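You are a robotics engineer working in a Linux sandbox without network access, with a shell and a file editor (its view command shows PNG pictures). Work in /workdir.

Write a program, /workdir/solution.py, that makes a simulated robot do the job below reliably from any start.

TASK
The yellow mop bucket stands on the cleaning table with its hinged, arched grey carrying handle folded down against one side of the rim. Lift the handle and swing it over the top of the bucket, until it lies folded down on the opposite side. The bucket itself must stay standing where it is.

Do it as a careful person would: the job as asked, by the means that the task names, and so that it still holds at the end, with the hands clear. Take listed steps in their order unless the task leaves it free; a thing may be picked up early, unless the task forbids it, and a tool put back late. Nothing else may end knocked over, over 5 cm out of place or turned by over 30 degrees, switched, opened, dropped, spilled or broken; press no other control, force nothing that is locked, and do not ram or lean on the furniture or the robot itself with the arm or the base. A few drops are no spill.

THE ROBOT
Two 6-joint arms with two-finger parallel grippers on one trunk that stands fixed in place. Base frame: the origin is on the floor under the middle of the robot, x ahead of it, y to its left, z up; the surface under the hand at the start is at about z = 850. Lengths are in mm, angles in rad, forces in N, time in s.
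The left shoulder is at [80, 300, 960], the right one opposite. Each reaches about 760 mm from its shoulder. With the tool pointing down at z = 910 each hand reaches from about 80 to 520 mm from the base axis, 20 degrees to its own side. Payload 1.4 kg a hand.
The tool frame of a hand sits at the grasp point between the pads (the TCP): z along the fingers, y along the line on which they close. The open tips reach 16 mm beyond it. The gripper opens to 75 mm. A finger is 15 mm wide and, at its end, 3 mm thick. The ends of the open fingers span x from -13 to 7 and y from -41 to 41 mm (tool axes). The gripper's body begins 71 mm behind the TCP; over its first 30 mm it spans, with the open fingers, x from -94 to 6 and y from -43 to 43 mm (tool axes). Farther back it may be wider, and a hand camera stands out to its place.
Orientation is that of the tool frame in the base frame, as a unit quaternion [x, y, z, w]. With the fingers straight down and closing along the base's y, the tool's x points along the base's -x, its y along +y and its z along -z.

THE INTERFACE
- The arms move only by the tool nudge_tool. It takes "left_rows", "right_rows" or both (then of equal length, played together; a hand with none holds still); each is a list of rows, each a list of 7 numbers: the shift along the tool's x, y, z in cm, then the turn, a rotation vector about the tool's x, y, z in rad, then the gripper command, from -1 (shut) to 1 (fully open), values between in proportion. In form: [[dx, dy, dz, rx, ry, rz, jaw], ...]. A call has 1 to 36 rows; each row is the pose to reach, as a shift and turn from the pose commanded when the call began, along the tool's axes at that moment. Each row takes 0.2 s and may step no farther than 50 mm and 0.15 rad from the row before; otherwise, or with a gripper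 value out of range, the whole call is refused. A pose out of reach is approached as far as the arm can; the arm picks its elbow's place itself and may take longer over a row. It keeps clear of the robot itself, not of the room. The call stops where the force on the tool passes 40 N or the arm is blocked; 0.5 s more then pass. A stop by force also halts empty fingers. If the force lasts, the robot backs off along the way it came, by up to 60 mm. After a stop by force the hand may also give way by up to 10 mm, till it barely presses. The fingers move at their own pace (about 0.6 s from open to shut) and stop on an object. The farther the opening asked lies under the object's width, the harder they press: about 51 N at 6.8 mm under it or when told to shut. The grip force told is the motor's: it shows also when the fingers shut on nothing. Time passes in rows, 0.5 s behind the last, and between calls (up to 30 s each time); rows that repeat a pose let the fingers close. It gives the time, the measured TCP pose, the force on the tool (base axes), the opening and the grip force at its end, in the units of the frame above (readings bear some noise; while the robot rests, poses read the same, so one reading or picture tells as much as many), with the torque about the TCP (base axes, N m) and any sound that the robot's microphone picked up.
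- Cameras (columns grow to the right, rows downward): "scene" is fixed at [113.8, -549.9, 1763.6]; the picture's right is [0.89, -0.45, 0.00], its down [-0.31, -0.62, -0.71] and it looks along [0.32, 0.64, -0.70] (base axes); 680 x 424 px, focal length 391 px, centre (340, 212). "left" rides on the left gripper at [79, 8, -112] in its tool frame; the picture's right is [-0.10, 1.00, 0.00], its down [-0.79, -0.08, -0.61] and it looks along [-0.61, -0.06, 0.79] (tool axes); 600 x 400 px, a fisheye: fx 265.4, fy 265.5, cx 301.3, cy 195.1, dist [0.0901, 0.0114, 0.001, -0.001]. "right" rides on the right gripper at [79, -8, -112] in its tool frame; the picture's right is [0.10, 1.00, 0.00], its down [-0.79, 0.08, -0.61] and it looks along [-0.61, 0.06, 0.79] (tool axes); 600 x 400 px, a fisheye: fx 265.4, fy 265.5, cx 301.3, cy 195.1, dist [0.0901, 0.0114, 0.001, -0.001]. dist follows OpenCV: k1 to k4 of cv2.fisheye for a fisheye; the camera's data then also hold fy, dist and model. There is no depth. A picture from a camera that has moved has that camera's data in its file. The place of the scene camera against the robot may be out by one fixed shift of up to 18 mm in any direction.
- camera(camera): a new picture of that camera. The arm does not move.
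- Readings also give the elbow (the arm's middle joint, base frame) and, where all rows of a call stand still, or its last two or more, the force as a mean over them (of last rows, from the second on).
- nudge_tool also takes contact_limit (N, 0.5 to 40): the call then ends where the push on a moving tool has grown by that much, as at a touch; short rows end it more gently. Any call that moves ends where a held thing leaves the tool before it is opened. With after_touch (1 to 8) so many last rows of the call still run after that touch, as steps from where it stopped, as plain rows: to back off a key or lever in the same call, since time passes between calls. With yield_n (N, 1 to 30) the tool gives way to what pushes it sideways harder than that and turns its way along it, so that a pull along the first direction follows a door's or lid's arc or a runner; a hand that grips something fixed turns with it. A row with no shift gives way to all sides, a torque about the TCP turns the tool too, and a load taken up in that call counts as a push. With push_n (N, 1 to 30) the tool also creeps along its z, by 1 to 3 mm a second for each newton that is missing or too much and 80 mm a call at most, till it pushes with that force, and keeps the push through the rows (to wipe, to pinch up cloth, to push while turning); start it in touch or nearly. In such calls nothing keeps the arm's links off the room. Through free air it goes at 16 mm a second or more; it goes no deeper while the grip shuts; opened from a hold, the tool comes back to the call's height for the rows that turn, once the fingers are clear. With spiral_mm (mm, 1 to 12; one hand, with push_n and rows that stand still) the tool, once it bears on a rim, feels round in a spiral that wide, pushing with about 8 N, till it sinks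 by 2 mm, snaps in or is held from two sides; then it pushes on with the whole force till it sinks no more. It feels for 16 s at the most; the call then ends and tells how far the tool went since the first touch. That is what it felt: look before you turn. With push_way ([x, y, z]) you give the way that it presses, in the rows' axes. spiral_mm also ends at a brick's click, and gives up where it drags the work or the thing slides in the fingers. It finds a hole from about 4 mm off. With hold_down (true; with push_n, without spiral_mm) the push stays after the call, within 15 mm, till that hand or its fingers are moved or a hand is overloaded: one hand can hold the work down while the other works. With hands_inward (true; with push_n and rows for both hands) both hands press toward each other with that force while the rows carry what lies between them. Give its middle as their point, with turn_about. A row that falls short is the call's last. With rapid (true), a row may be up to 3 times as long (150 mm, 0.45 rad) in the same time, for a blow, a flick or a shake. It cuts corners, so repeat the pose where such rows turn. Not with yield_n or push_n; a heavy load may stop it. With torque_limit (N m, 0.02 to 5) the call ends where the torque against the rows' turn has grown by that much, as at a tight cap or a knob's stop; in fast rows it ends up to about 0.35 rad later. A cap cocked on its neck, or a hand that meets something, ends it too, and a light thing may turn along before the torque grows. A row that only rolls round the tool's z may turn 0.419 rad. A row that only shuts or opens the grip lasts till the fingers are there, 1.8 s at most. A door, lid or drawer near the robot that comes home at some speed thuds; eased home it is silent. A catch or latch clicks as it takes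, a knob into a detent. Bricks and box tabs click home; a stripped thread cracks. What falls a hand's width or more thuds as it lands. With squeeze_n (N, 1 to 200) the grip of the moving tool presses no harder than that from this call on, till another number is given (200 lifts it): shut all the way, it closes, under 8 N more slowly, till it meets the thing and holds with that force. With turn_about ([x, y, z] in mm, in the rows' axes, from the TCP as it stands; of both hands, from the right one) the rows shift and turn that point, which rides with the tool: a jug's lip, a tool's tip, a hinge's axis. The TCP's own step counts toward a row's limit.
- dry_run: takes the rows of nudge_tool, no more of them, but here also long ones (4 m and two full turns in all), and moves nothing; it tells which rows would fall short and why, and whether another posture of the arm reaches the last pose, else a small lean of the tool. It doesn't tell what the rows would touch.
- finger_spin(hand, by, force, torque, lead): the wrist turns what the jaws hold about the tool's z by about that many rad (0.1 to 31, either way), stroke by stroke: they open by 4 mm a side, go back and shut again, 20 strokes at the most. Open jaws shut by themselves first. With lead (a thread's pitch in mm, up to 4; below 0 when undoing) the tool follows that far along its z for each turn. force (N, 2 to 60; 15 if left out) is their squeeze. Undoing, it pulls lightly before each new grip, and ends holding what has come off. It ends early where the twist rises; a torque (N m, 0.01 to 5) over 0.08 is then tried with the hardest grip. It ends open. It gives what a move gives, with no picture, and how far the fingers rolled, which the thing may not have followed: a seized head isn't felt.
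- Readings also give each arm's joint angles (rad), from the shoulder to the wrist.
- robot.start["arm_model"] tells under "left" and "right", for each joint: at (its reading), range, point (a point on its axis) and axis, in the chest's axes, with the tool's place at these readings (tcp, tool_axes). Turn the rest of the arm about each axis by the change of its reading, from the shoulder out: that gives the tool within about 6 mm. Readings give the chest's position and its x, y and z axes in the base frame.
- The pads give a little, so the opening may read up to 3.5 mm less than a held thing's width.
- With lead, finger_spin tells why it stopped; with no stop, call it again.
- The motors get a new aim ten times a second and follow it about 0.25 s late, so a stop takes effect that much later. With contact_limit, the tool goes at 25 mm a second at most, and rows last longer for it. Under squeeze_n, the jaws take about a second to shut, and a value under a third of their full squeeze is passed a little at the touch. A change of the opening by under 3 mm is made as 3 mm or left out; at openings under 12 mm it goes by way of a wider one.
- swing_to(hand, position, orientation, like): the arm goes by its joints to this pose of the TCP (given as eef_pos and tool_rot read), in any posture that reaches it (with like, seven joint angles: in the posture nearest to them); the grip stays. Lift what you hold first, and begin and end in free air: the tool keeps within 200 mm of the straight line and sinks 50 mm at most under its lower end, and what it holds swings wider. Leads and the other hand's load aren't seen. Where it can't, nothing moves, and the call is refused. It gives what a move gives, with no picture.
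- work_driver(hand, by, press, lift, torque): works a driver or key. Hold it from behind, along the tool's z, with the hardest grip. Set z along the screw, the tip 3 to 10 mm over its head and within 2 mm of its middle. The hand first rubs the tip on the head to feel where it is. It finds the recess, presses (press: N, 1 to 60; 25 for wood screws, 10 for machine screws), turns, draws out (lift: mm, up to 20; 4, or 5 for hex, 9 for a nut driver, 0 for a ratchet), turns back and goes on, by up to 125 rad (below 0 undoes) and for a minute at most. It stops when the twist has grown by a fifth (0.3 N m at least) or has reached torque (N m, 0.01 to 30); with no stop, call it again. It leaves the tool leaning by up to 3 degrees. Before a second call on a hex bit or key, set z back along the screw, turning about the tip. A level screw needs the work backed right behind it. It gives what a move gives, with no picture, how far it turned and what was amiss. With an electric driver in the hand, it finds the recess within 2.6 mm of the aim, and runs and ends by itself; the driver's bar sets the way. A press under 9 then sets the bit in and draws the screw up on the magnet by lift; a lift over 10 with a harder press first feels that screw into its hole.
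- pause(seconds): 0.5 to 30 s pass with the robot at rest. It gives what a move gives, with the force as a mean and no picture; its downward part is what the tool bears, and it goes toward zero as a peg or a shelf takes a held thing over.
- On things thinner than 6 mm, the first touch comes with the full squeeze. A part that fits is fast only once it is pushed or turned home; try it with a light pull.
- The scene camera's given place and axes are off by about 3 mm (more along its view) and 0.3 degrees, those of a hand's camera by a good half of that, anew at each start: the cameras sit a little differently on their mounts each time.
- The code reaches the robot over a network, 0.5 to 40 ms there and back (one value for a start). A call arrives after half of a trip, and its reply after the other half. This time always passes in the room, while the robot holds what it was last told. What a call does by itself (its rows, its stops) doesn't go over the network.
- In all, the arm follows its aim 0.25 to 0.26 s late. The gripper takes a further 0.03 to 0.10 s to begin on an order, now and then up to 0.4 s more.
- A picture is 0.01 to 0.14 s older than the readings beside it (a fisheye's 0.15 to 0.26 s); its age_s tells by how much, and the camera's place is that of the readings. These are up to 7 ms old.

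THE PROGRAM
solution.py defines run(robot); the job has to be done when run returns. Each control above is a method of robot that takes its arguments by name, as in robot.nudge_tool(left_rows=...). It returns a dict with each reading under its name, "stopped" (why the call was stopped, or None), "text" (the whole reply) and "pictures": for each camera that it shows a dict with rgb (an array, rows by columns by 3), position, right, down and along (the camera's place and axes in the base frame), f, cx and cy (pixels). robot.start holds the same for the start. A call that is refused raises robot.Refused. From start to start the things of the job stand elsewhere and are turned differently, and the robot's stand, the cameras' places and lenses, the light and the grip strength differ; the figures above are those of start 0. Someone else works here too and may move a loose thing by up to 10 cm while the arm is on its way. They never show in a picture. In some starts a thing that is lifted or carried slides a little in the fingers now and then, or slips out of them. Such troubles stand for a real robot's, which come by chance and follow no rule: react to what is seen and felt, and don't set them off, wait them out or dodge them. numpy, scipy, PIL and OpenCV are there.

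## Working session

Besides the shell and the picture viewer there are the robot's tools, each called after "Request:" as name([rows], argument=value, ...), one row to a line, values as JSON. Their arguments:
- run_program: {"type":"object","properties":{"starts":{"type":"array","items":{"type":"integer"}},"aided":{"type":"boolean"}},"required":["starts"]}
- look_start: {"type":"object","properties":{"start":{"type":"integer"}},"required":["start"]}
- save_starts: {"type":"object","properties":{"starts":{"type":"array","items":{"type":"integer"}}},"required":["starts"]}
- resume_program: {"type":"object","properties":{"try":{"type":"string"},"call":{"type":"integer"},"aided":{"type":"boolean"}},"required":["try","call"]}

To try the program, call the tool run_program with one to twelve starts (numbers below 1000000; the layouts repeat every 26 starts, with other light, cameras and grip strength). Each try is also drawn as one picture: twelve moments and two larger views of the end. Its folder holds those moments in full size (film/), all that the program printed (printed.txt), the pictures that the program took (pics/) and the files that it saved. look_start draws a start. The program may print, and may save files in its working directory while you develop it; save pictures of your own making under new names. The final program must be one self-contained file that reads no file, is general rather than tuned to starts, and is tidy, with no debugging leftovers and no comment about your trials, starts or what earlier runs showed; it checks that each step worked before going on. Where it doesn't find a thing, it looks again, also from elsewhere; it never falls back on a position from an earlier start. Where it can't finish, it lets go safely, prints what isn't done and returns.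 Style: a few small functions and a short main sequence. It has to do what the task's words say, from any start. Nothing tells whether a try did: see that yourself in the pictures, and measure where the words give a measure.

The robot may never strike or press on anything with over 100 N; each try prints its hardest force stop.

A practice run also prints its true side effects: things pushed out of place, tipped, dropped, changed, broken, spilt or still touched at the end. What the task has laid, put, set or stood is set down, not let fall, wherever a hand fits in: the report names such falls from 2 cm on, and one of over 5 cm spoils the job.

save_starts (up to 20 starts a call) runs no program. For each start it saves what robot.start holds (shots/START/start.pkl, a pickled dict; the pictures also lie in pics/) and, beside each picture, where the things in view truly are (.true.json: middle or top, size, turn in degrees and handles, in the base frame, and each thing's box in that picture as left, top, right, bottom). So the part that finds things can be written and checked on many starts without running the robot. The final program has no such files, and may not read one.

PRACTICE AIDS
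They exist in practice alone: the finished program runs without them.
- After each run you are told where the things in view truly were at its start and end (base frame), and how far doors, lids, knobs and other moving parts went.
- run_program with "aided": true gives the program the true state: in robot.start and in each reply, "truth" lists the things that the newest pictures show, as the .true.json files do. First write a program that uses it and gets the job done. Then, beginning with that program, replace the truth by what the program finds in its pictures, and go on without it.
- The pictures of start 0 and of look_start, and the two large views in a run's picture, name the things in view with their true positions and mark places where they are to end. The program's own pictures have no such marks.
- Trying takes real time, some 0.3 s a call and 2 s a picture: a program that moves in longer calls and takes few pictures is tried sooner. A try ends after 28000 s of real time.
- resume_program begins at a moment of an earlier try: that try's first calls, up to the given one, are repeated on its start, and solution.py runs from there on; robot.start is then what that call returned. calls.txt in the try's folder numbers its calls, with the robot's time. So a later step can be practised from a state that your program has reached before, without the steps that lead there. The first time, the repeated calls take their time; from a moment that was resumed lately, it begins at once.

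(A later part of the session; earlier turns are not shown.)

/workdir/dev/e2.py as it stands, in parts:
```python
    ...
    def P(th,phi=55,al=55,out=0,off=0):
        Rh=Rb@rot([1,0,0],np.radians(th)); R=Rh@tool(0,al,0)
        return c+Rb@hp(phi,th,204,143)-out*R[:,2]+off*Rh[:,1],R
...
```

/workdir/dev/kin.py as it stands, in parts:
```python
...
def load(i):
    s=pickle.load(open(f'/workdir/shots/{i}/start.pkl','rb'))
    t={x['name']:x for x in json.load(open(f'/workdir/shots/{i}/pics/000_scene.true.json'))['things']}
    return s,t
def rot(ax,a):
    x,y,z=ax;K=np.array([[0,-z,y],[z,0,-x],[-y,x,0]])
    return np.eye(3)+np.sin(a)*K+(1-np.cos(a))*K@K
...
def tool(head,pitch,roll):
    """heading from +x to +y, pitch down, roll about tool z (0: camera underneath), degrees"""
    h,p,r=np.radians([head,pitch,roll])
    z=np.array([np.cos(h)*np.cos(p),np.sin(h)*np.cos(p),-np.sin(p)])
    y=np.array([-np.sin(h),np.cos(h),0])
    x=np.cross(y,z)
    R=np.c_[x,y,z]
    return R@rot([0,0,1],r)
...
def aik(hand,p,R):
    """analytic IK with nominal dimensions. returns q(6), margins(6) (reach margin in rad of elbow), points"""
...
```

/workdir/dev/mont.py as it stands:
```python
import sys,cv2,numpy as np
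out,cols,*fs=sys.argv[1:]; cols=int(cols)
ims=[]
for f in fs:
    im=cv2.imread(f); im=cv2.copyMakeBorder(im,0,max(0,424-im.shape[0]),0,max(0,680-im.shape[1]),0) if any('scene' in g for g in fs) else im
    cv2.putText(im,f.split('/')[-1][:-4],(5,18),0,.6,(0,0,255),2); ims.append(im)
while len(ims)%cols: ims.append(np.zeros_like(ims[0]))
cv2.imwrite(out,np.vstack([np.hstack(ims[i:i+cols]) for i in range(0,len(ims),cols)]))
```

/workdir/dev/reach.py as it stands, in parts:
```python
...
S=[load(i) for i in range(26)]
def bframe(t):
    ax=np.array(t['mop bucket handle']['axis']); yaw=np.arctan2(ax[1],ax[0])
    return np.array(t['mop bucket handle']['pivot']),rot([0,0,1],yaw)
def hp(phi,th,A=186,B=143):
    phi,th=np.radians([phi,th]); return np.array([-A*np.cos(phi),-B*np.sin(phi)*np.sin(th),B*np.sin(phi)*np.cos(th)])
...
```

Request:
run_program(starts=[0], aided=true)

```text
start 0: the program ran to its end; ended at 23 s after 20 calls; force stops 0; side effects: mop bucket/bail is still touched; mop bucket is still touched; picture: runs/004_start0/film.png
truly, at the start (base frame, mm): mop bucket handle middle [513.0, -37.0, 1091.0], turned to 93.0 degrees (shut 93.0, open -93.0); sponge middle [490.0, 450.0, 866.0]; mop bucket middle [532.0, 54.0, 995.0], turned -12.0 degrees; spray bottle middle [690.0, -200.0, 985.0], turned -90.0 degrees; water jug middle [730.0, 400.0, 922.0], turned -90.0 degrees; spray bottle trigger middle [690.0, -163.0, 1075.0], turned to -0.0 degrees (shut 0.0, open 20.0)
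truly, at the end (base frame, mm): mop bucket handle middle [514.0, -33.0, 1123.0], turned to 73.3 degrees (shut 93.0, open -93.0); sponge middle [490.0, 450.0, 866.0]; mop bucket middle [532.0, 54.0, 995.0], turned -12.0 degrees; spray bottle trigger middle [690.0, -163.0, 1075.0], turned to -0.0 degrees (shut 0.0, open 20.0); water jug middle [730.0, 400.0, 922.0], turned -90.0 degrees; spray bottle middle [690.0, -200.0, 985.0], turned -90.0 degrees
truly, parts that move: mop bucket handle turns from 93 (shut) to -93 (open) degrees: 93 at the start, 56.1 to 93 on the way, 73.3 at the end; spray bottle trigger turns from 0 (shut) to 20 (open) degrees: -0 at the start, -0 to -0 on the way, -0 at the end
1 right t 3.8 err [-0.4 -0.2 -0.7] [-0.1  0.3 -0.2] F [-0.1, 2.1, 1.2] w 75.0 q [-0.122, -0.501, 0.0, 1.813, 0.838, 1.171, -0.248] None [] 93.0
2 right t 7.5 err [-0.9 -1.9  4.8] [-0.2 -0.7  0.2] F [-0.1, -2.0, 2.3] w 75.0 q [0.367, -0.483, 0.0, 2.615, -0.567, 1.185, 1.562] None [] 93.0
3 right t 8.2 err [ 0.4  0.9 -1.5] [ 0.2  0.1 -0.1] F [2.7, 0.5, 2.0] w 75.0 q [0.379, -0.464, 0.0, 2.627, -0.593, 1.201, 1.576] None [] 93.0
cam right 93.0 [532.0, 54.0, 1096.0] [0.98, -0.21, 0.0]
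5 right t 10.0 err [-1.7 -1.4 -6.5] [-0.2  0.9 -0. ] F [-4.3, -3.1, -1.4] w 75.0 q [0.452, -0.218, 0.0, 2.482, -0.679, 1.274, 1.576] None [] 93.0
6 right t 10.7 err [-0.   0.4  2.6] [ 0.4 -0.2  0.1] F [-1.7, -1.7, -1.2] w 75.0 q [0.454, -0.216, 0.0, 2.461, -0.681, 1.274, 1.576] None [] 93.0
cam right 93.0 [532.0, 54.0, 1096.0] [0.98, -0.21, 0.0]
cam scene 93.0 [532.0, 54.0, 1096.0] [0.98, -0.21, 0.0]
9 right t 12.9 err [  2.9   1.6 -11.2] [-1.1  1.3 -0.2] F [1.4, -1.2, -2.1] w 75.0 q [0.478, -0.255, 0.0, 2.243, -0.239, 1.314, 1.426] None [] 91.8
cam right 91.8 [532.0, 54.0, 1096.0] [0.98, -0.21, 0.0]
11 right t 15.5 err [-2.4 -2.6  6.6] [ 0.8 -1.  -0.1] F [-2.9, -1.9, -4.0] w 75.0 q [0.517, -0.255, 0.0, 1.993, 0.099, 1.379, 1.311] None [] 73.9
cam right 73.9 [532.0, 54.0, 1096.0] [0.98, -0.21, 0.0]
13 right t 17.5 err [-1.  -0.9  0.7] [-0.2  0.1 -0.1] F [-2.0, -2.1, -3.7] w 75.0 q [0.579, -0.131, 0.0, 1.684, 0.445, 1.48, 1.208] None [] 66.8
cam right 66.8 [532.0, 54.0, 1096.0] [0.98, -0.21, 0.0]
15 right t 19.6 err [-0.1 -0.3  1.9] [ 0.1 -0.   0.2] F [-2.2, -2.4, -4.3] w 75.0 q [0.646, 0.038, 0.0, 1.326, 0.761, 1.59, 1.134] None [] 56.1
cam right 56.1 [532.0, 54.0, 1096.0] [0.98, -0.21, 0.0]
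cam scene 56.1 [532.0, 54.0, 1096.0] [0.98, -0.21, 0.0]
18 right t 23.0 err [1.6 5.4 4.4] [ 0.1 -0.8  0.4] F [3.9, 2.6, 3.8] w 75.0 q [0.532, -0.22, 0.0, 1.965, 0.105, 1.388, 1.304] None [] 73.3
cam right 73.3 [532.0, 54.0, 1096.0] [0.98, -0.21, 0.0]
cam scene 73.3 [532.0, 54.0, 1096.0] [0.98, -0.21, 0.0]
```

```bash
cd /workdir; python3 dev/mont.py /tmp/m.png 3 $(ls runs/004_start0/pics/*.png | grep -v 000_ | tail -9)
```

```text
(no output)
```

View /tmp/m.png

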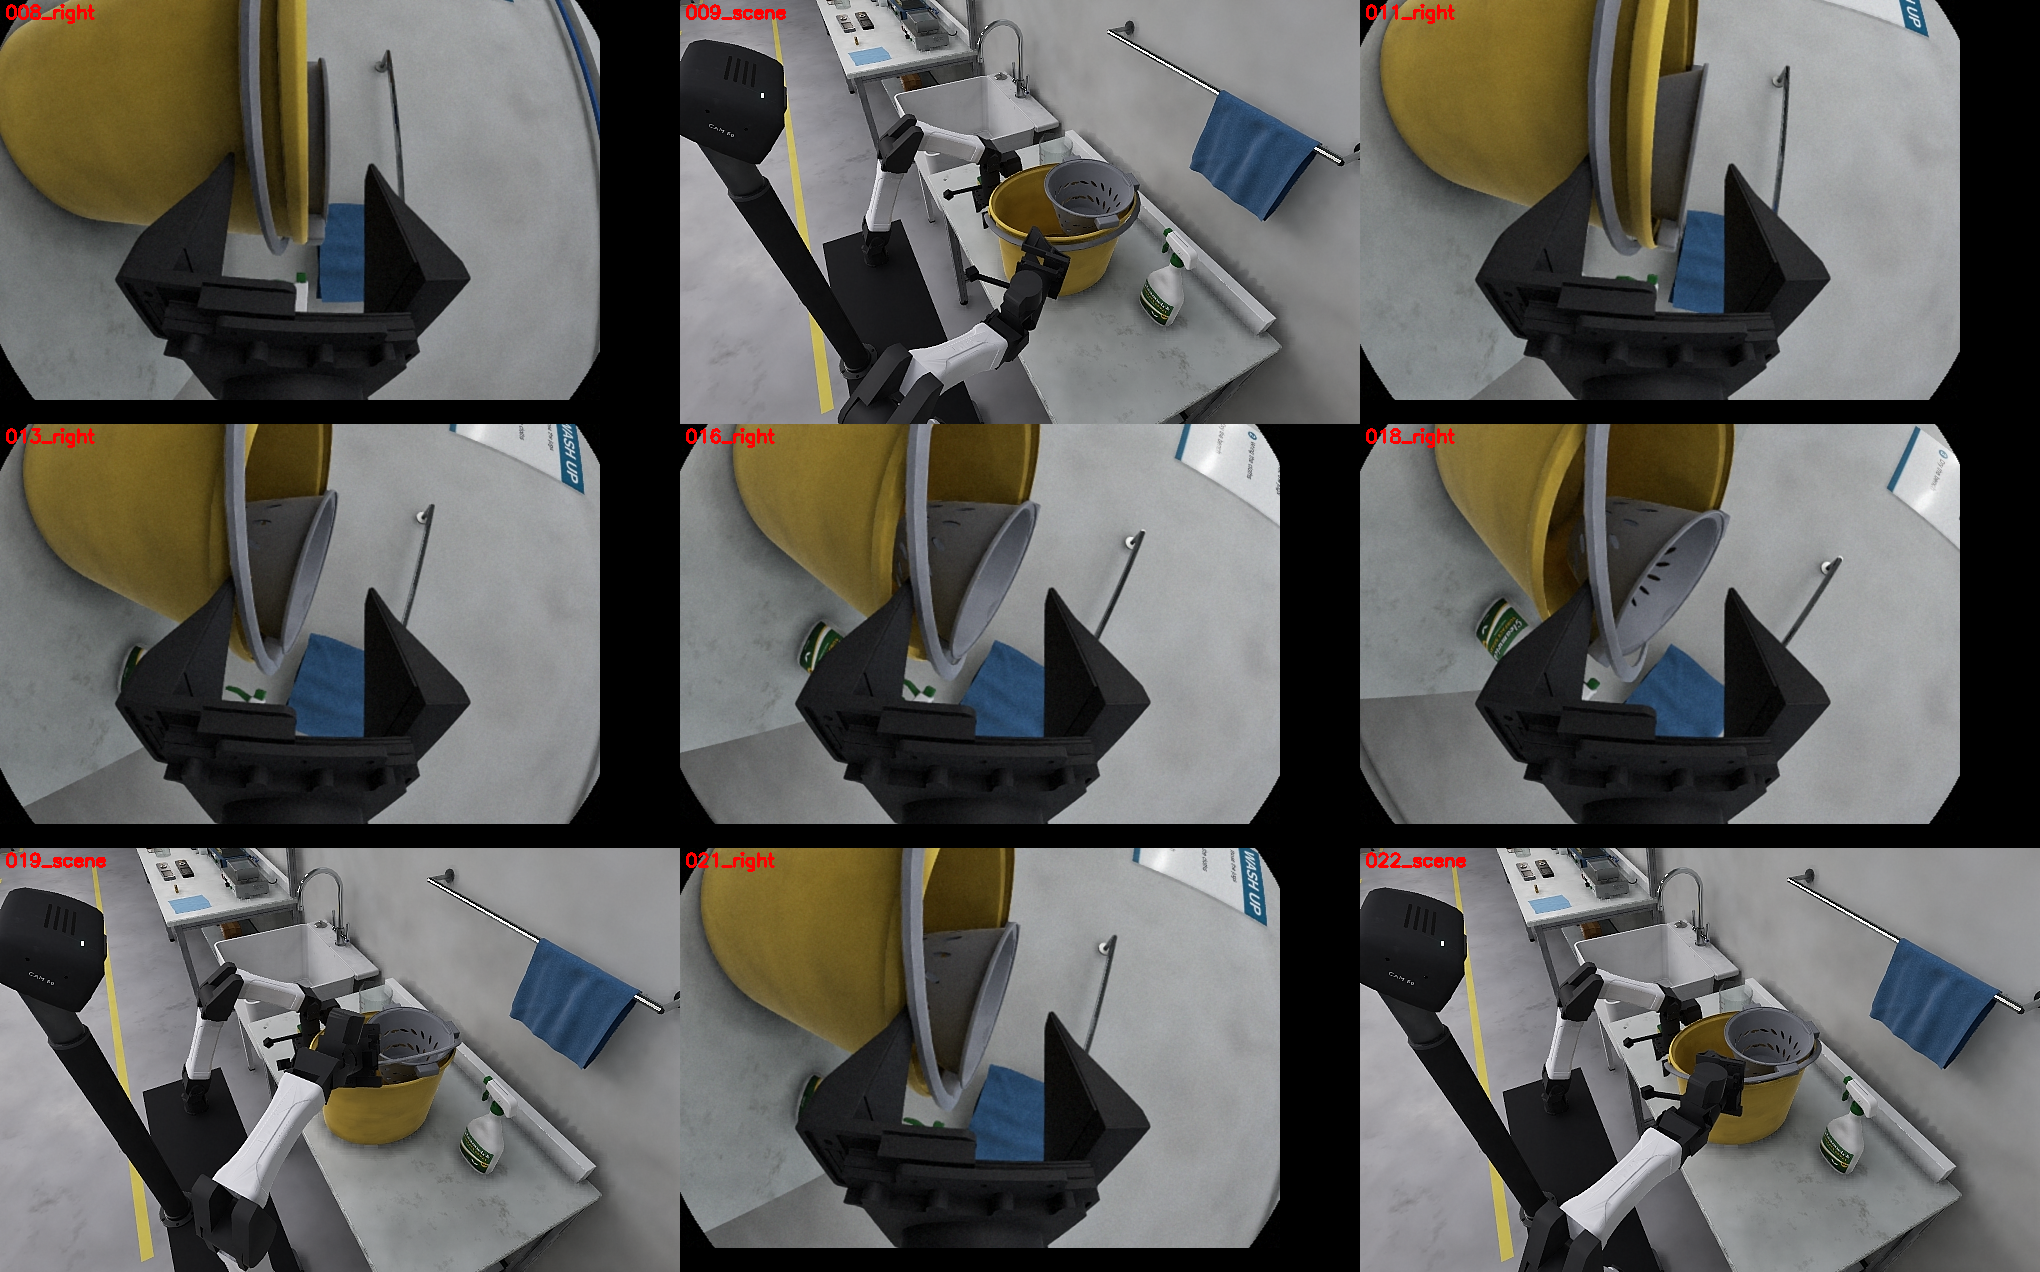

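```bash
cd /workdir/dev; cat > reach2.py <<'E'
from kin import *
from reach import S,bframe,hp
np.set_printoptions(precision=2,suppress=True,linewidth=200)
def path(c,Rb,phi,al,yaw,pit):
    for th in np.linspace(97,-97,13):
        R=Rb@rot([0,0,1],np.radians(yaw))@rot([0,1,0],np.radians(pit))@rot([1,0,0],np.radians(th))@tool(0,al,0)
        yield c+Rb@hp(phi,th,210,150),R
for phi,al in [(25,0),(30,0),(35,0),(40,0),(30,10),(35,10),(30,20)]:
    res=[]
    for i,(s,t) in enumerate(S):
        c,Rb=bframe(t); best=[]
        for hand in('left','right'):
            for yaw in(0,10,-10):
                m=np.min([aik(hand,p,R)[1] for p,R in path(c,Rb,phi,al,yaw,0)],0)
                best.append((round(m.min()-abs(yaw)*.005,2),hand[0],yaw,int(m.argmin())))
        res.append(max(best))
    print(phi,al,' '.join(f'{i}:{h}{y}/{m:.2f}j{j}' for i,(m,h,y,j) in enumerate(res)))
# pole
for i,px in[(0,(178,366)),(1,(147,357)),(3,(581,380))]:
    c=S[i][0]['pictures']['scene']; d=c['along']+c['right']*(px[0]-340)/c['f']+c['down']*(px[1]-212)/c['f']
    print([ (c['position']+d*(z-c['position'][2])/d[2]).round() for z in(850,880)])
E
python3 reach2.py
```

```text
25 0 0:l0/0.22j2 1:r0/0.37j5 2:l0/0.25j2 3:r10/0.32j5 4:r0/0.37j5 5:r0/0.32j2 6:r10/0.32j5 7:r0/0.37j5 8:r0/0.37j5 9:l0/0.36j2 10:r0/0.37j5 11:l0/0.37j5 12:r0/0.33j2 13:l0/0.23j2 14:r10/0.32j5 15:l0/0.24j2 16:r10/0.20j4 17:r0/0.33j2 18:r10/0.26j4 19:r0/0.37j5 20:r0/0.37j5 21:l0/0.33j2 22:r0/0.36j2 23:r10/0.25j4 24:r10/0.24j4 25:r0/0.37j5
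30 0 0:l0/0.23j2 1:r0/0.37j5 2:l0/0.27j2 3:r10/0.30j2 4:r0/0.37j5 5:r0/0.31j2 6:r10/0.32j5 7:r0/0.37j5 8:r0/0.37j5 9:l0/0.36j2 10:r0/0.37j5 11:l0/0.37j5 12:r0/0.34j2 13:l0/0.24j2 14:r10/0.32j5 15:l0/0.25j2 16:r10/0.21j4 17:r0/0.34j2 18:r10/0.27j4 19:r0/0.37j5 20:r0/0.37j5 21:l0/0.36j2 22:r0/0.36j2 23:r10/0.26j4 24:r10/0.26j4 25:r0/0.37j5
35 0 0:l0/0.24j2 1:r0/0.37j5 2:l0/0.29j2 3:l0/0.31j2 4:r0/0.37j5 5:r0/0.30j2 6:r10/0.32j5 7:r0/0.37j5 8:r0/0.37j5 9:l0/0.36j2 10:r0/0.37j5 11:l0/0.37j5 12:r0/0.36j2 13:l0/0.26j2 14:r10/0.32j5 15:l0/0.26j2 16:l0/0.17j2 17:r0/0.36j2 18:r10/0.29j4 19:r0/0.37j5 20:r0/0.37j5 21:l0/0.37j5 22:r0/0.37j5 23:r10/0.27j4 24:l0/0.26j4 25:r0/0.37j5
40 0 0:l0/0.26j2 1:r0/0.37j5 2:l0/0.32j2 3:l0/0.34j2 4:r0/0.37j5 5:r0/0.31j2 6:r10/0.32j5 7:r0/0.37j5 8:r0/0.37j5 9:l0/0.37j5 10:r0/0.37j5 11:l0/0.37j5 12:r0/0.37j5 13:l0/0.29j2 14:r10/0.32j5 15:l0/0.28j2 16:l0/0.19j2 17:r0/0.37j5 18:r10/0.31j4 19:r0/0.37j5 20:r0/0.37j5 21:l0/0.37j5 22:r0/0.37j5 23:l0/0.19j2 24:l0/0.26j2 25:r0/0.37j5
30 10 0:l0/0.23j2 1:r0/0.34j5 2:l0/0.29j2 3:l0/0.31j2 4:r10/0.28j5 5:r10/0.21j2 6:r10/0.23j4 7:r10/0.27j5 8:l0/0.29j4 9:l-10/0.28j5 10:r0/0.32j5 11:l0/0.33j5 12:r0/0.32j5 13:l0/0.26j2 14:l0/0.24j4 15:l0/0.24j2 16:l0/0.17j2 17:r0/0.32j5 18:r10/0.10j4 19:r10/0.28j5 20:r0/0.32j5 21:l0/0.34j5 22:r0/0.31j5 23:l0/0.17j2 24:l-10/0.16j2 25:r10/0.27j5
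35 10 0:l0/0.25j2 1:r0/0.34j5 2:l0/0.32j2 3:l0/0.33j5 4:r10/0.28j5 5:r10/0.22j2 6:r10/0.24j4 7:r10/0.27j5 8:l0/0.30j4 9:l-10/0.28j5 10:r0/0.32j5 11:l0/0.33j5 12:r0/0.32j5 13:l-10/0.29j5 14:l0/0.25j4 15:l0/0.26j2 16:l0/0.18j2 17:r0/0.32j5 18:r10/0.11j4 19:r10/0.28j5 20:r0/0.32j5 21:l0/0.34j5 22:r0/0.31j5 23:l0/0.18j2 24:l-10/0.16j2 25:r10/0.27j5
30 20 0:l-10/0.22j5 1:r0/0.29j5 2:l-10/0.25j5 3:l-10/0.24j5 4:r10/0.18j5 5:r10/0.11j4 6:l-10/0.02j5 7:r10/0.16j5 8:l-10/0.20j5 9:l-10/0.19j5 10:r10/0.24j5 11:l0/0.27j5 12:r10/0.24j5 13:l-10/0.23j5 14:l-10/0.17j5 15:l-10/0.21j5 16:l-10/0.20j2 17:r10/0.24j5 18:l-10/-0.39j5 19:r10/0.19j5 20:r10/0.22j5 21:l0/0.30j5 22:r10/0.21j5 23:l-10/0.19j2 24:l-10/-0.03j5 25:r10/0.17j5
[array([-47., -11., 850.]), array([-42., -29., 880.])]
[array([-37.,   1., 850.]), array([-34., -18., 880.])]
[array([-42., -14., 850.]), array([-41.,  13., 880.])]
```

```bash
cd /workdir/dev; cat > vis.py <<'E'
import numpy as np, cv2
from scipy.spatial.transform import Rotation as Rot
from scipy.ndimage import map_coordinates
# origin: middle of the hinge axis
SH=dict(a0=145,b0=100,r0=8,a1=180,b1=128.5,zl=8,zt=20,ar=188,br=136.5,cw=68,Rw=103,zw=44,Rb=55,zb=-75,Ao=212,Bo=152,Ai=196,Bi=134,t=3,tabu=68,tabw=29,tabv=130,tabe=197,hn=2.0,ch=3)
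FOOT=-246
def tube(profile,angles,centre=(0,0,0),n=2):
    a,b,z=np.array(profile,float).T[:,:,None]
    c,s=np.cos(angles),np.sin(angles); k=(abs(c)**n+abs(s)**n)**(-1/n)
    return np.stack([a*c*k,b*s*k,z+0*angles],-1)+centre
def box(c,h):
    k=2**.5
    return tube([(0,0,-h[2]),(h[0]*k,h[1]*k,-h[2]),(h[0]*k,h[1]*k,h[2]),(0,0,h[2])],np.pi/4+np.arange(5)*np.pi/2,c)
def model(p,th):
    g=type('g',(),p); full=np.linspace(0,2*np.pi,65)
    wall=np.linspace((g.a0,g.b0,FOOT+g.r0),(g.a1,g.b1,g.zl),14)
    prof=[(0,0,FOOT),(g.a0-g.r0,g.b0-g.r0,FOOT),*wall,(g.ar,g.br,g.zl),(g.ar,g.br,g.zt-g.ch),(g.ar-g.ch,g.br-g.ch,g.zt),(g.a1,g.b1,g.zt),*(wall[::-2]-(3,3,0)),(0,0,FOOT+3)]
    parts=[(tube(prof,full),1),(box((-192,0,3),(6,15,13)),1)]
    cone=np.linspace((g.Rb,g.Rb,g.zb),(g.Rw-7,g.Rw-7,g.zw-5),6)
    parts.append((tube([(0,0,g.zb),*cone,(g.Rw,g.Rw,g.zw-5),(g.Rw,g.Rw,g.zw),(g.Rw*.7,g.Rw*.7,g.zw),(0,0,g.zw)],full[::2],(g.cw,0,0)),0))
    for s in(-1,1): parts.append((box((g.tabu,s*(g.tabv-17),30),(g.tabw,17,10)),0))
    parts.append((box((g.tabe-15,0,30),(15,g.tabw-4,10)),0))
    if th is not None:
        h=tube([(g.Ai,g.Bi,-g.t),(g.Ao,g.Bo,-g.t),(g.Ao,g.Bo,g.t),(g.Ai,g.Bi,g.t),(g.Ai,g.Bi,-g.t)],np.linspace(-.03,np.pi+.03,41),n=g.hn)
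        parts.append((h@Rot.from_rotvec([np.radians(th+90),0,0]).as_matrix().T,2))
    return parts
def cam_pose(c): return np.array([c['right'],c['down'],c['along']]),np.array(c['position'])
def pix(c,Q):
    xy=Q[...,:2]
    if c.get('model')=='fisheye':
        r=np.linalg.norm(xy,axis=-1)+1e-9; t=np.arctan2(r,Q[...,2])
        k=t*np.polyval([*c['dist'][::-1],1],t*t)/r
    else: k=1/Q[...,2]
    return xy*k[...,None]*(c['f'],c.get('fy',c['f']))+(c['cx'],c['cy'])
def yellowness(rgb):
    f=cv2.GaussianBlur(rgb.astype(np.float32),(0,0),.7); r,g,b=f[...,0],f[...,1],f[...,2]
    m=np.minimum(r,g)
    return (m-b)/(m+b+15),f.max(-1)
def outline(c,parts,R,t):
    """R,t: bucket->camera. returns ids (part,i,j,i2,j2) of visible yellow border edges, pixel normal, label image"""
    polys=[];dep=[];lab=[];E=[]
    for k,(V,l) in enumerate(parts):
        Q=V@R.T+t; U=pix(c,Q)
        mid=(Q[:-1,:-1]+Q[1:,1:])/2
        N=np.cross(Q[:-1,1:]-Q[1:,:-1],Q[1:,1:]-Q[:-1,:-1]); F=(N*mid).sum(-1)<0
        ok=F&(mid[...,2]>.3*np.linalg.norm(mid,axis=-1))
        polys.append(np.stack([U[:-1,:-1],U[:-1,1:],U[1:,1:],U[1:,:-1]],2)[ok]); dep.append(np.linalg.norm(mid,axis=-1)[ok]); lab.append(np.full(ok.sum(),l))
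        Fp=np.vstack([F[-1:],F]) if l==2 else np.vstack([F[:1],F])
        i,j=np.nonzero(Fp[1:]!=Fp[:-1]); E.append(np.c_[0*i+k,i,j,i,j+1])
        if l!=2:
            i,j=np.nonzero(F!=np.roll(F,1,1)); E.append(np.c_[0*i+k,i,j,i+1,j])
    polys=np.concatenate(polys);dep=np.concatenate(dep);lab=np.concatenate(lab);E=np.concatenate(E)
    im=np.zeros(c['rgb'].shape[:2],np.uint8); P=np.round(polys*16).astype(np.int32)
    for k in np.argsort(-dep): cv2.fillConvexPoly(im,P[k],int(lab[k]),shift=4)
    A,B=ends(parts,E); 
    a,b=pix(c,A@R.T+t),pix(c,B@R.T+t); m=pix(c,(A+B)/2@R.T+t); d=b-a; L=np.linalg.norm(d,axis=1)+1e-9; n=d[:,::-1]*(1,-1)/L[:,None]
    yl=[map_coordinates(im,(m+s*n)[:,::-1].T,order=0,cval=9) for s in(-2,2)]
    own=np.array([parts[k][1] for k in E[:,0]])
    ok=((yl[0]==1)!=(yl[1]==1))&(yl[0]<9)&(yl[1]<9)&(L>1.5)&((yl[0]==own)|(yl[1]==own))
    n=n*np.where(yl[0]==1,1,-1)[:,None]
    return E[ok],m[ok],n[ok],im
def ends(parts,E):
    A=np.zeros((len(E),3));B=A.copy()
    for k,(V,l) in enumerate(parts):
        s=E[:,0]==k; e=E[s]; A[s]=V[e[:,1],e[:,2]];B[s]=V[e[:,3],e[:,4]]
    return A,B
THR=.33
def match(Y,m,n,L):
    s=np.arange(-L,L+.1,.5); U=(m[:,None]+s[:,None]*n[:,None]).transpose(2,0,1)[::-1]
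    y=map_coordinates(Y[0],U,order=1,cval=np.nan)-THR
    cr=(y[:,:-1]>0)&(y[:,1:]<=0)
    k=np.where(cr,abs(s[:-1]+.25),1e9).argmin(1); r=np.arange(len(m)); ok=cr[r,k]
    d=s[k]+.5*y[r,k]/(y[r,k]-y[r,k+1]+1e-9)
    d=np.where(ok,d,0)
    dark=map_coordinates(Y[1],(m+(d[:,None]+3)*n)[:,::-1].T,order=1)<55
    return d,ok&~dark
def draw(c,m,n,d,ok,sc=2):
    im=cv2.resize(c['rgb'][:,:,::-1],None,fx=sc,fy=sc,interpolation=cv2.INTER_CUBIC)
    for a,nn,dd,o in zip(m,n,d,ok):
        p=tuple(np.round(((a+.5)*sc-.5)*16).astype(int).tolist()); cv2.circle(im,p,20,(255,0,0) if o else (0,0,255),-1,cv2.LINE_AA,4)
        if o: cv2.line(im,p,tuple(np.round(((a+dd*nn+.5)*sc-.5)*16).astype(int).tolist()),(0,255,0),1,cv2.LINE_AA,4)
    return im
E
cat > calib.py <<'E'
import sys,glob
from kin import *
from vis import *
np.set_printoptions(precision=1,suppress=True,linewidth=200)
def truth(t):
    h=t['mop bucket handle']; ax=h['axis']; return np.array(h['pivot']),rot([0,0,1],np.arctan2(ax[1],ax[0])),h['now']
V=[]
def add(name,c,t,hand=None):
    p,Rb,th=truth(t); Rc,pc=cam_pose(c)
    V.append(dict(name=name,c=c,Y=yellowness(c['rgb']),th=th,R=Rc@Rb,t=Rc@(p-pc),R0=Rc@Rb,t0=Rc@(p-pc),fish='dist' in c,hand=hand,p=p,Rb=Rb))
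for i in range(26):
    s,t=load(i); add(f's{i}',s['pictures']['scene'],t)
for f in sys.argv[1:]:
    log=pickle.load(open(f+'/log.pkl','rb')); tr={}; last=None
    for k,r in enumerate(log):
        for x in r.get('truth',[]): tr[x['name']]=x
        if 'clock' in r: last=r
        if k==0: continue
        for n,c in r['pictures'].items():
            if n!='scene': add(f'{f[-12:]}:{k}',c,tr,(np.array(last[n+'_eef_pos']),Rot.from_quat(last[n+'_tool_rot']).as_matrix()))
try: sh=json.load(open('shape.json'))
except: sh=dict(SH)
keys=[k for k in sh if k not in('ar','br')]
def step(L,sig,shape):
    nk=len(keys) if shape else 0
    H=np.zeros((nk+6*len(V),)*2); g=np.zeros(len(H)); tot=[]
    for vi,v in enumerate(V):
        c=v['c']; parts=model(sh,v['th']); E,m,n,im=outline(c,parts,v['R'],v['t'])
        d,ok=match(v['Y'],m,n,L*(1 if v['fish'] else .5)); v['dbg']=(m,n,d,ok)
        E,m,n,d=E[ok],m[ok],n[ok],d[ok]
        Q=sum(ends(parts,E))/2@v['R'].T+v['t']
        J=[]
        for k in keys[:nk]:
            p2=dict(sh);p2[k]+=.01; J.append(((pix(c,sum(ends(model(p2,v['th']),E))/2@v['R'].T+v['t'])-m)*n).sum(1)/.01)
        G=np.stack([((pix(c,Q+.01*e)-m)*n).sum(1)/.01 for e in np.eye(3)],1)
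        J=np.c_[np.array(J).reshape(nk,len(Q)).T,np.cross(Q,G),G]
        w=1/(1+(d/sig)**2)**2/sig**2*(1 if v['fish'] else .5)
        idx=np.r_[np.arange(nk),nk+6*vi+np.arange(6)]
        H[np.ix_(idx,idx)]+=J.T@(w[:,None]*J); g[idx]+=J.T@(w*d)
        dR=v['R']@v['R0'].T; e=np.r_[Rot.from_matrix(dR).as_rotvec(),v['t']-dR@v['t0']]
        pr=1/np.array([.06]*3+[15]*3 if v['fish'] else [.004]*3+[10]*3)**2
        ii=idx[nk:]; H[ii,ii]+=pr; g[ii]-=pr*e; tot.append(np.median(abs(d)) if len(d) else 0)
    for k in range(nk): H[k,k]+=1/(.05 if keys[k]=='hn' else 2)**2
    x=np.linalg.solve(H,g)
    for k in range(nk): sh[keys[k]]=round(sh[keys[k]]+x[k],3)
    for vi,v in enumerate(V):
        e=x[nk+6*vi:][:6]; dR=Rot.from_rotvec(e[:3]).as_matrix(); v['R']=dR@v['R']; v['t']=dR@v['t']+e[3:]
    print(L,np.mean(tot[:26]).round(2),np.mean(tot[26:]).round(2),flush=True)
for L,sig in[(30,15),(30,10),(20,6),(14,4)]: step(L,sig,False)
for L,sig in[(14,4),(14,3),(10,2),(10,2),(8,1.5),(8,1.5),(6,1),(6,1),(6,1),(6,1)]: step(L,sig,True)
print({k:round(float(x),2) for k,x in sh.items()}); json.dump(sh,open('shape.json','w'))
for v in V:
    Rc,pc=cam_pose(v['c']); m,n,d,ok=v['dbg']
    if v['fish']:
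        tcp=v['Rb']@v['R'].T@(Rc@(v['hand'][0]-pc)-v['t'])+v['p']
        print(v['name'],v['th'],'true-read',tcp-v['hand'][0],np.degrees(Rot.from_matrix(v['Rb']@v['R'].T@Rc).as_rotvec()),ok.sum(),len(ok),np.median(abs(d[ok])).round(2))
    else: print(v['name'],Rc.T@v['t']+pc-v['p'],np.degrees(Rot.from_matrix(Rc.T@v['R']@v['Rb'].T).as_rotvec()),end='; ')
ims=[draw(v['c'],*v['dbg'])[:800,:1200] for v in V]
sel=[28,29,31,36]
cv2.imwrite('/tmp/z.png',np.vstack([np.hstack([ims[i][:640,:900] for i in sel[:2]]),np.hstack([ims[i][:640,:900] for i in sel[2:]])]))
pickle.dump([draw(v['c'],*v['dbg'],3) for v in V[:26:3]],open('/tmp/sc.pkl','wb'))
E
time python3 calib.py ../runs/003_start0 ../runs/004_start0
```

```text
30 3.68 8.13
30 3.25 3.73
20 2.72 2.36
14 2.17 1.99
14 2.01 1.93
14 1.7 1.78
10 1.27 1.53
10 1.08 1.41
8 0.84 1.28
8 0.79 1.21
6 0.66 1.11
6 0.61 1.12
6 0.57 1.12
6 0.53 1.12
{'a0': 139.93, 'b0': 99.62, 'r0': -2.02, 'a1': 169.06, 'b1': 124.23, 'zl': 12.09, 'zt': 21.25, 'ar': 188.0, 'br': 136.5, 'cw': 64.8, 'Rw': 112.73, 'zw': 46.61, 'Rb': 63.44, 'zb': -82.93, 'Ao': 199.71, 'Bo': 150.71, 'Ai': 178.88, 'Bi': 127.7, 't': 3.37, 'tabu': 69.73, 'tabw': 27.96, 'tabv': 129.29, 'tabe': 197.2, 'hn': 1.97, 'ch': 4.97}
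s0 [ -1.1 -11.1  -4. ] [-0.1  0.  -0. ]; s1 [ 5.  -9.1 -6.7] [ 0.  -0.1 -0. ]; s2 [-18.3 -10.1  -6.6] [-0.1  0.1  0.1]; s3 [-2.1 -3.9 -2.5] [-0.1  0.1 -0.1]; s4 [-6.1 -4.5 -7.6] [-0.1 -0.   0.1]; s5 [-10.5  -3.6  -2. ] [ 0.   0.2 -0. ]; s6 [-4.4 -5.9 -4.1] [-0.   0.2 -0. ]; s7 [-10.8  -7.4 -10.7] [-0.   0.2  0. ]; s8 [  6.   -7.2 -10.3] [-0.1 -0.  -0. ]; s9 [ 9.9  0.  -0.3] [ 0.  -0.1  0. ]; s10 [-3.5  4.4 -5.3] [-0.   0.1  0. ]; s11 [ 2.6  4.6 -9.1] [0. 0. 0.]; s12 [ -3.9 -10.1  -3.5] [ 0.   0.1 -0. ]; s13 [-10.9  -0.6  -9.3] [ 0.   0.1 -0. ]; s14 [-0.6 -3.  -0.1] [-0.  0. -0.]; s15 [11.5  7.8 -9.1] [ 0.1 -0.   0.1]; s16 [-0.7  9.7 -5.3] [0.1 0.1 0. ]; s17 [-5.4  0.9 -3.4] [0.1 0.1 0. ]; s18 [-10.7   8.3  -2.9] [ 0.   0.1 -0. ]; s19 [-5.3 -2.9 -6. ] [-0.  -0.1  0.1]; s20 [10.  -6.9 -6.7] [-0.  -0.2 -0. ]; s21 [ -2.3  -2.7 -10.2] [-0.   0.1 -0.1]; s22 [ 3.3 -8.2  0.6] [-0.1 -0.  -0. ]; s23 [ 2.6 10.  -8.9] [0.1 0.1 0.1]; s24 [ 2.5 -1.5 -4.6] [-0.   0.1 -0. ]; s25 [-15.2  -4.7  -1.4] [0.  0.2 0. ]; s/003_start0:4 93.0 true-read [-3.8  6.  -8.8] [ 6.8  1.4 -1.8] 98 155 0.61
s/003_start0:6 93.0 true-read [  3.6   8.7 -10. ] [6.2 1.6 0.4] 91 143 0.3
s/003_start0:8 93.0 true-read [ 1.5  9.1 -6.9] [ 5.   5.6 -0.3] 72 143 1.31
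s/003_start0:11 93.0 true-read [-8.5 -2.4 10. ] [ 1.5  3.2 -2.1] 73 111 1.59
s/003_start0:13 93.0 true-read [-20.1  -9.3  -4. ] [ 7.5  2.5 -4. ] 104 137 1.29
s/004_start0:4 93.0 true-read [-18.   -1.9  -2.2] [ 6.7  2.3 -3.8] 123 132 0.7
s/004_start0:7 93.0 true-read [  2.4 -14.7   1. ] [ 6.   1.6 -3.7] 80 95 0.73
s/004_start0:10 91.8 true-read [-0.5 -9.1  5.4] [ 2.3  2.7 -1.8] 54 82 1.5
s/004_start0:12 73.9 true-read [-5.1 -5.3 12.1] [-0.6  0.8 -1.3] 36 62 2.07
s/004_start0:14 66.8 true-read [-12.5  -5.6  19.1] [-0.9  2.7 -1.4] 45 67 1.28
s/004_start0:16 56.1 true-read [-1.  -5.7 15.1] [ 1.1  4.9 -0.9] 42 82 0.62
s/004_start0:19 73.3 true-read [-17.   -1.9  13. ] [-0.   2.1 -1.8] 42 67 1.39
real	0m5.997s
user	0m5.657s
sys	0m0.538s
```

View /tmp/z.png

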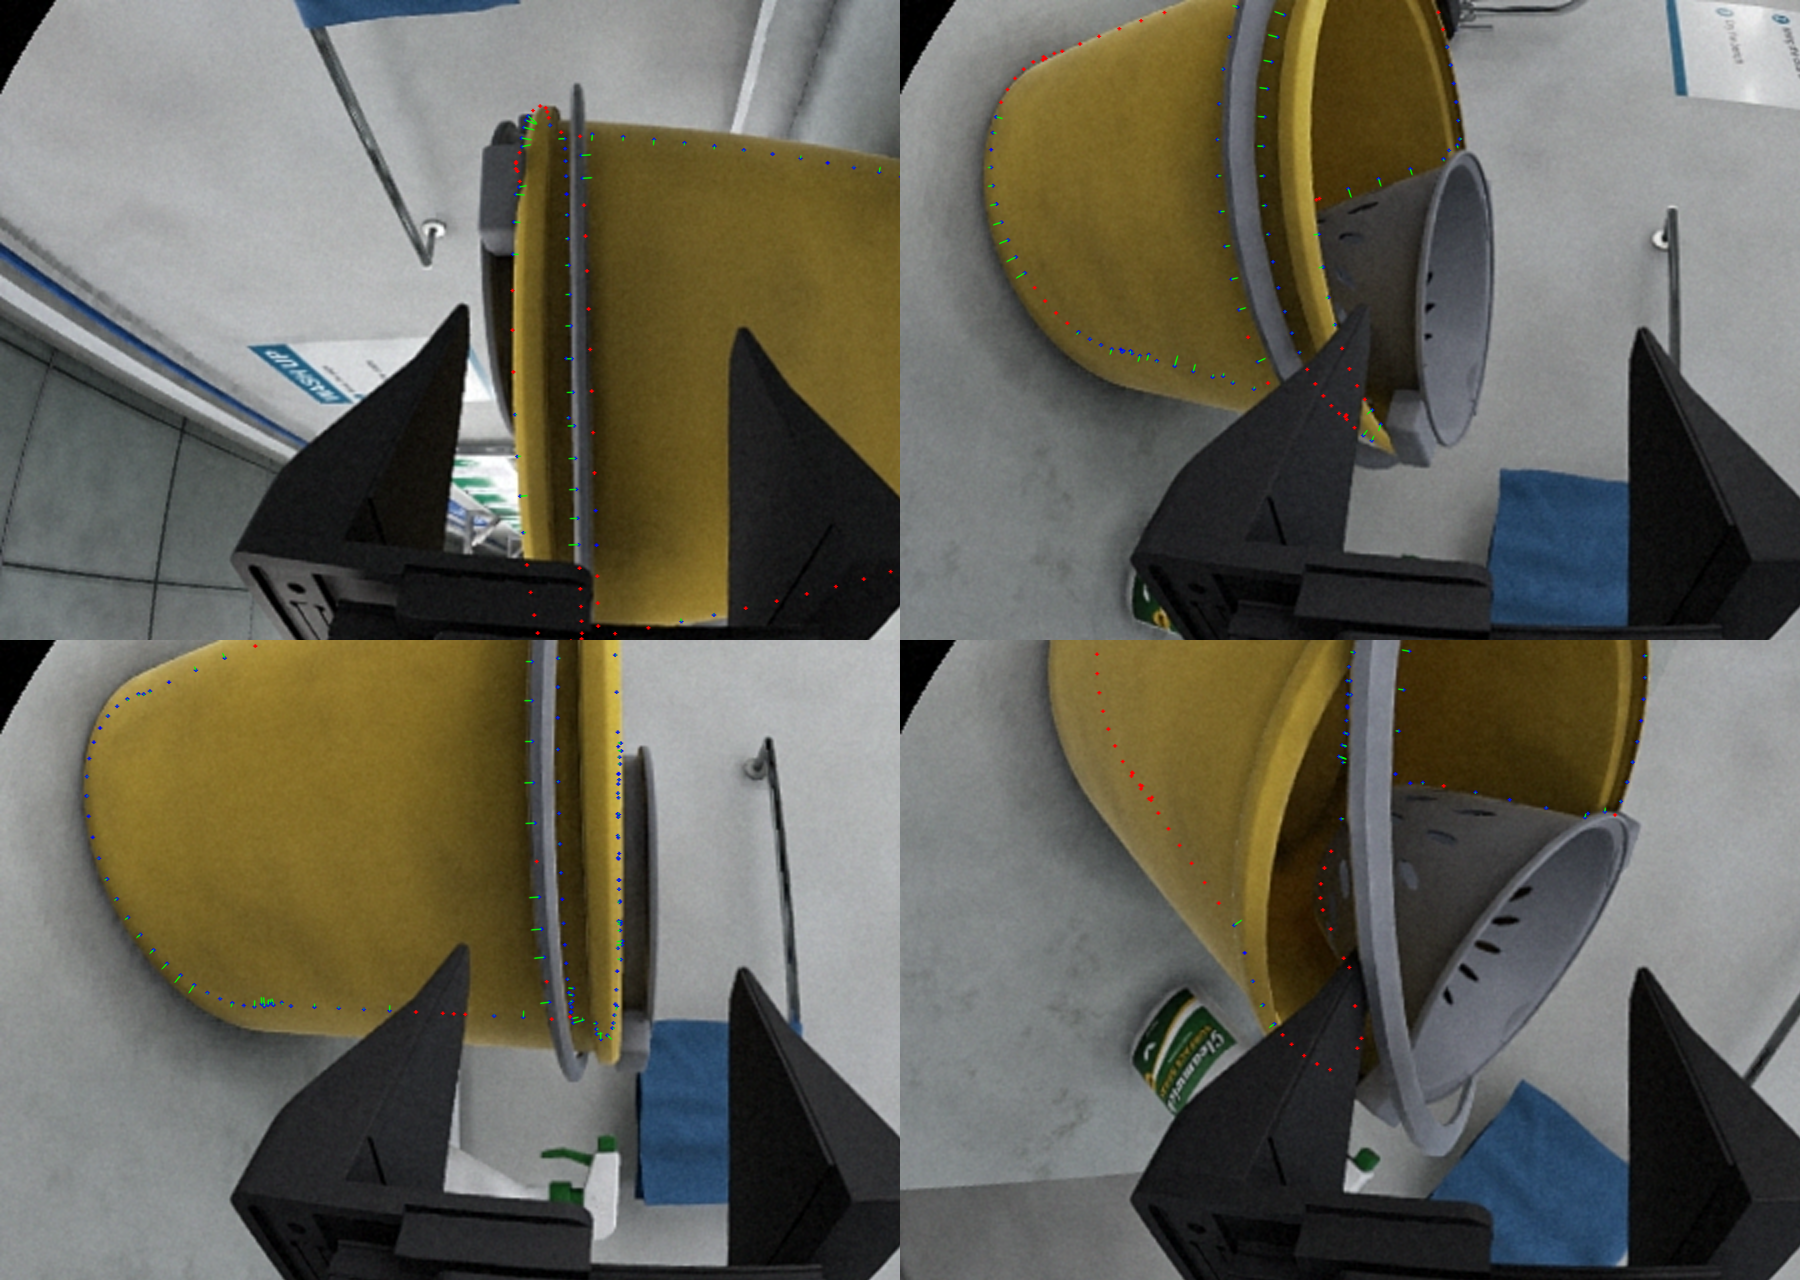

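```bash
cd /workdir/dev; cat > /tmp/y.py <<'E'
import sys; sys.path.insert(0,'/workdir/dev')
from vis import *
ims=[]
for f in ['runs/003_start0/pics/013_right.png','runs/004_start0/pics/018_right.png','shots/6/pics/000_scene.png','shots/13/pics/000_scene.png','shots/1/pics/000_scene.png','shots/6/pics/000_left.png']:
    y=yellowness(cv2.imread('/workdir/'+f)[:400,:600,::-1])[0]
    ims.append(cv2.applyColorMap(np.clip((y+.1)/.8*255,0,255).astype(np.uint8),cv2.COLORMAP_TURBO))
    if '013' in f: print(y[215:245,120].round(2)); print(y[80,155:200].round(2)); print(cv2.imread('/workdir/'+f)[195:215,110].tolist())
cv2.imwrite('/tmp/z.png',np.vstack([np.hstack(ims[:3]),np.hstack(ims[3:])]))
E
python3 /tmp/y.py
```

```text
[ 0.   -0.   -0.   -0.   -0.   -0.01 -0.01 -0.01 -0.01 -0.01 -0.01 -0.
 -0.    0.   -0.   -0.01 -0.01 -0.01 -0.01 -0.01 -0.01 -0.01 -0.01 -0.01
 -0.02 -0.02 -0.01 -0.01 -0.01 -0.01]
[ 0.43  0.44  0.42  0.4   0.34  0.23  0.11  0.03 -0.03 -0.04 -0.04 -0.04
 -0.05 -0.05 -0.04 -0.04 -0.04 -0.04 -0.03 -0.02 -0.01  0.02  0.09  0.24
  0.36  0.4   0.42  0.42  0.41  0.4   0.42  0.44  0.47  0.49  0.43  0.37
  0.38  0.41  0.43  0.42  0.42  0.41  0.39  0.39  0.4 ]
[[41, 46, 42], [46, 45, 46], [53, 52, 53], [55, 54, 54], [54, 56, 54], [58, 60, 58], [56, 57, 56], [56, 60, 57], [61, 64, 61], [65, 69, 65], [64, 67, 64], [69, 71, 67], [70, 71, 69], [72, 73, 71], [77, 78, 74], [73, 74, 70], [72, 74, 71], [74, 77, 74], [81, 85, 81], [79, 84, 79]]
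```

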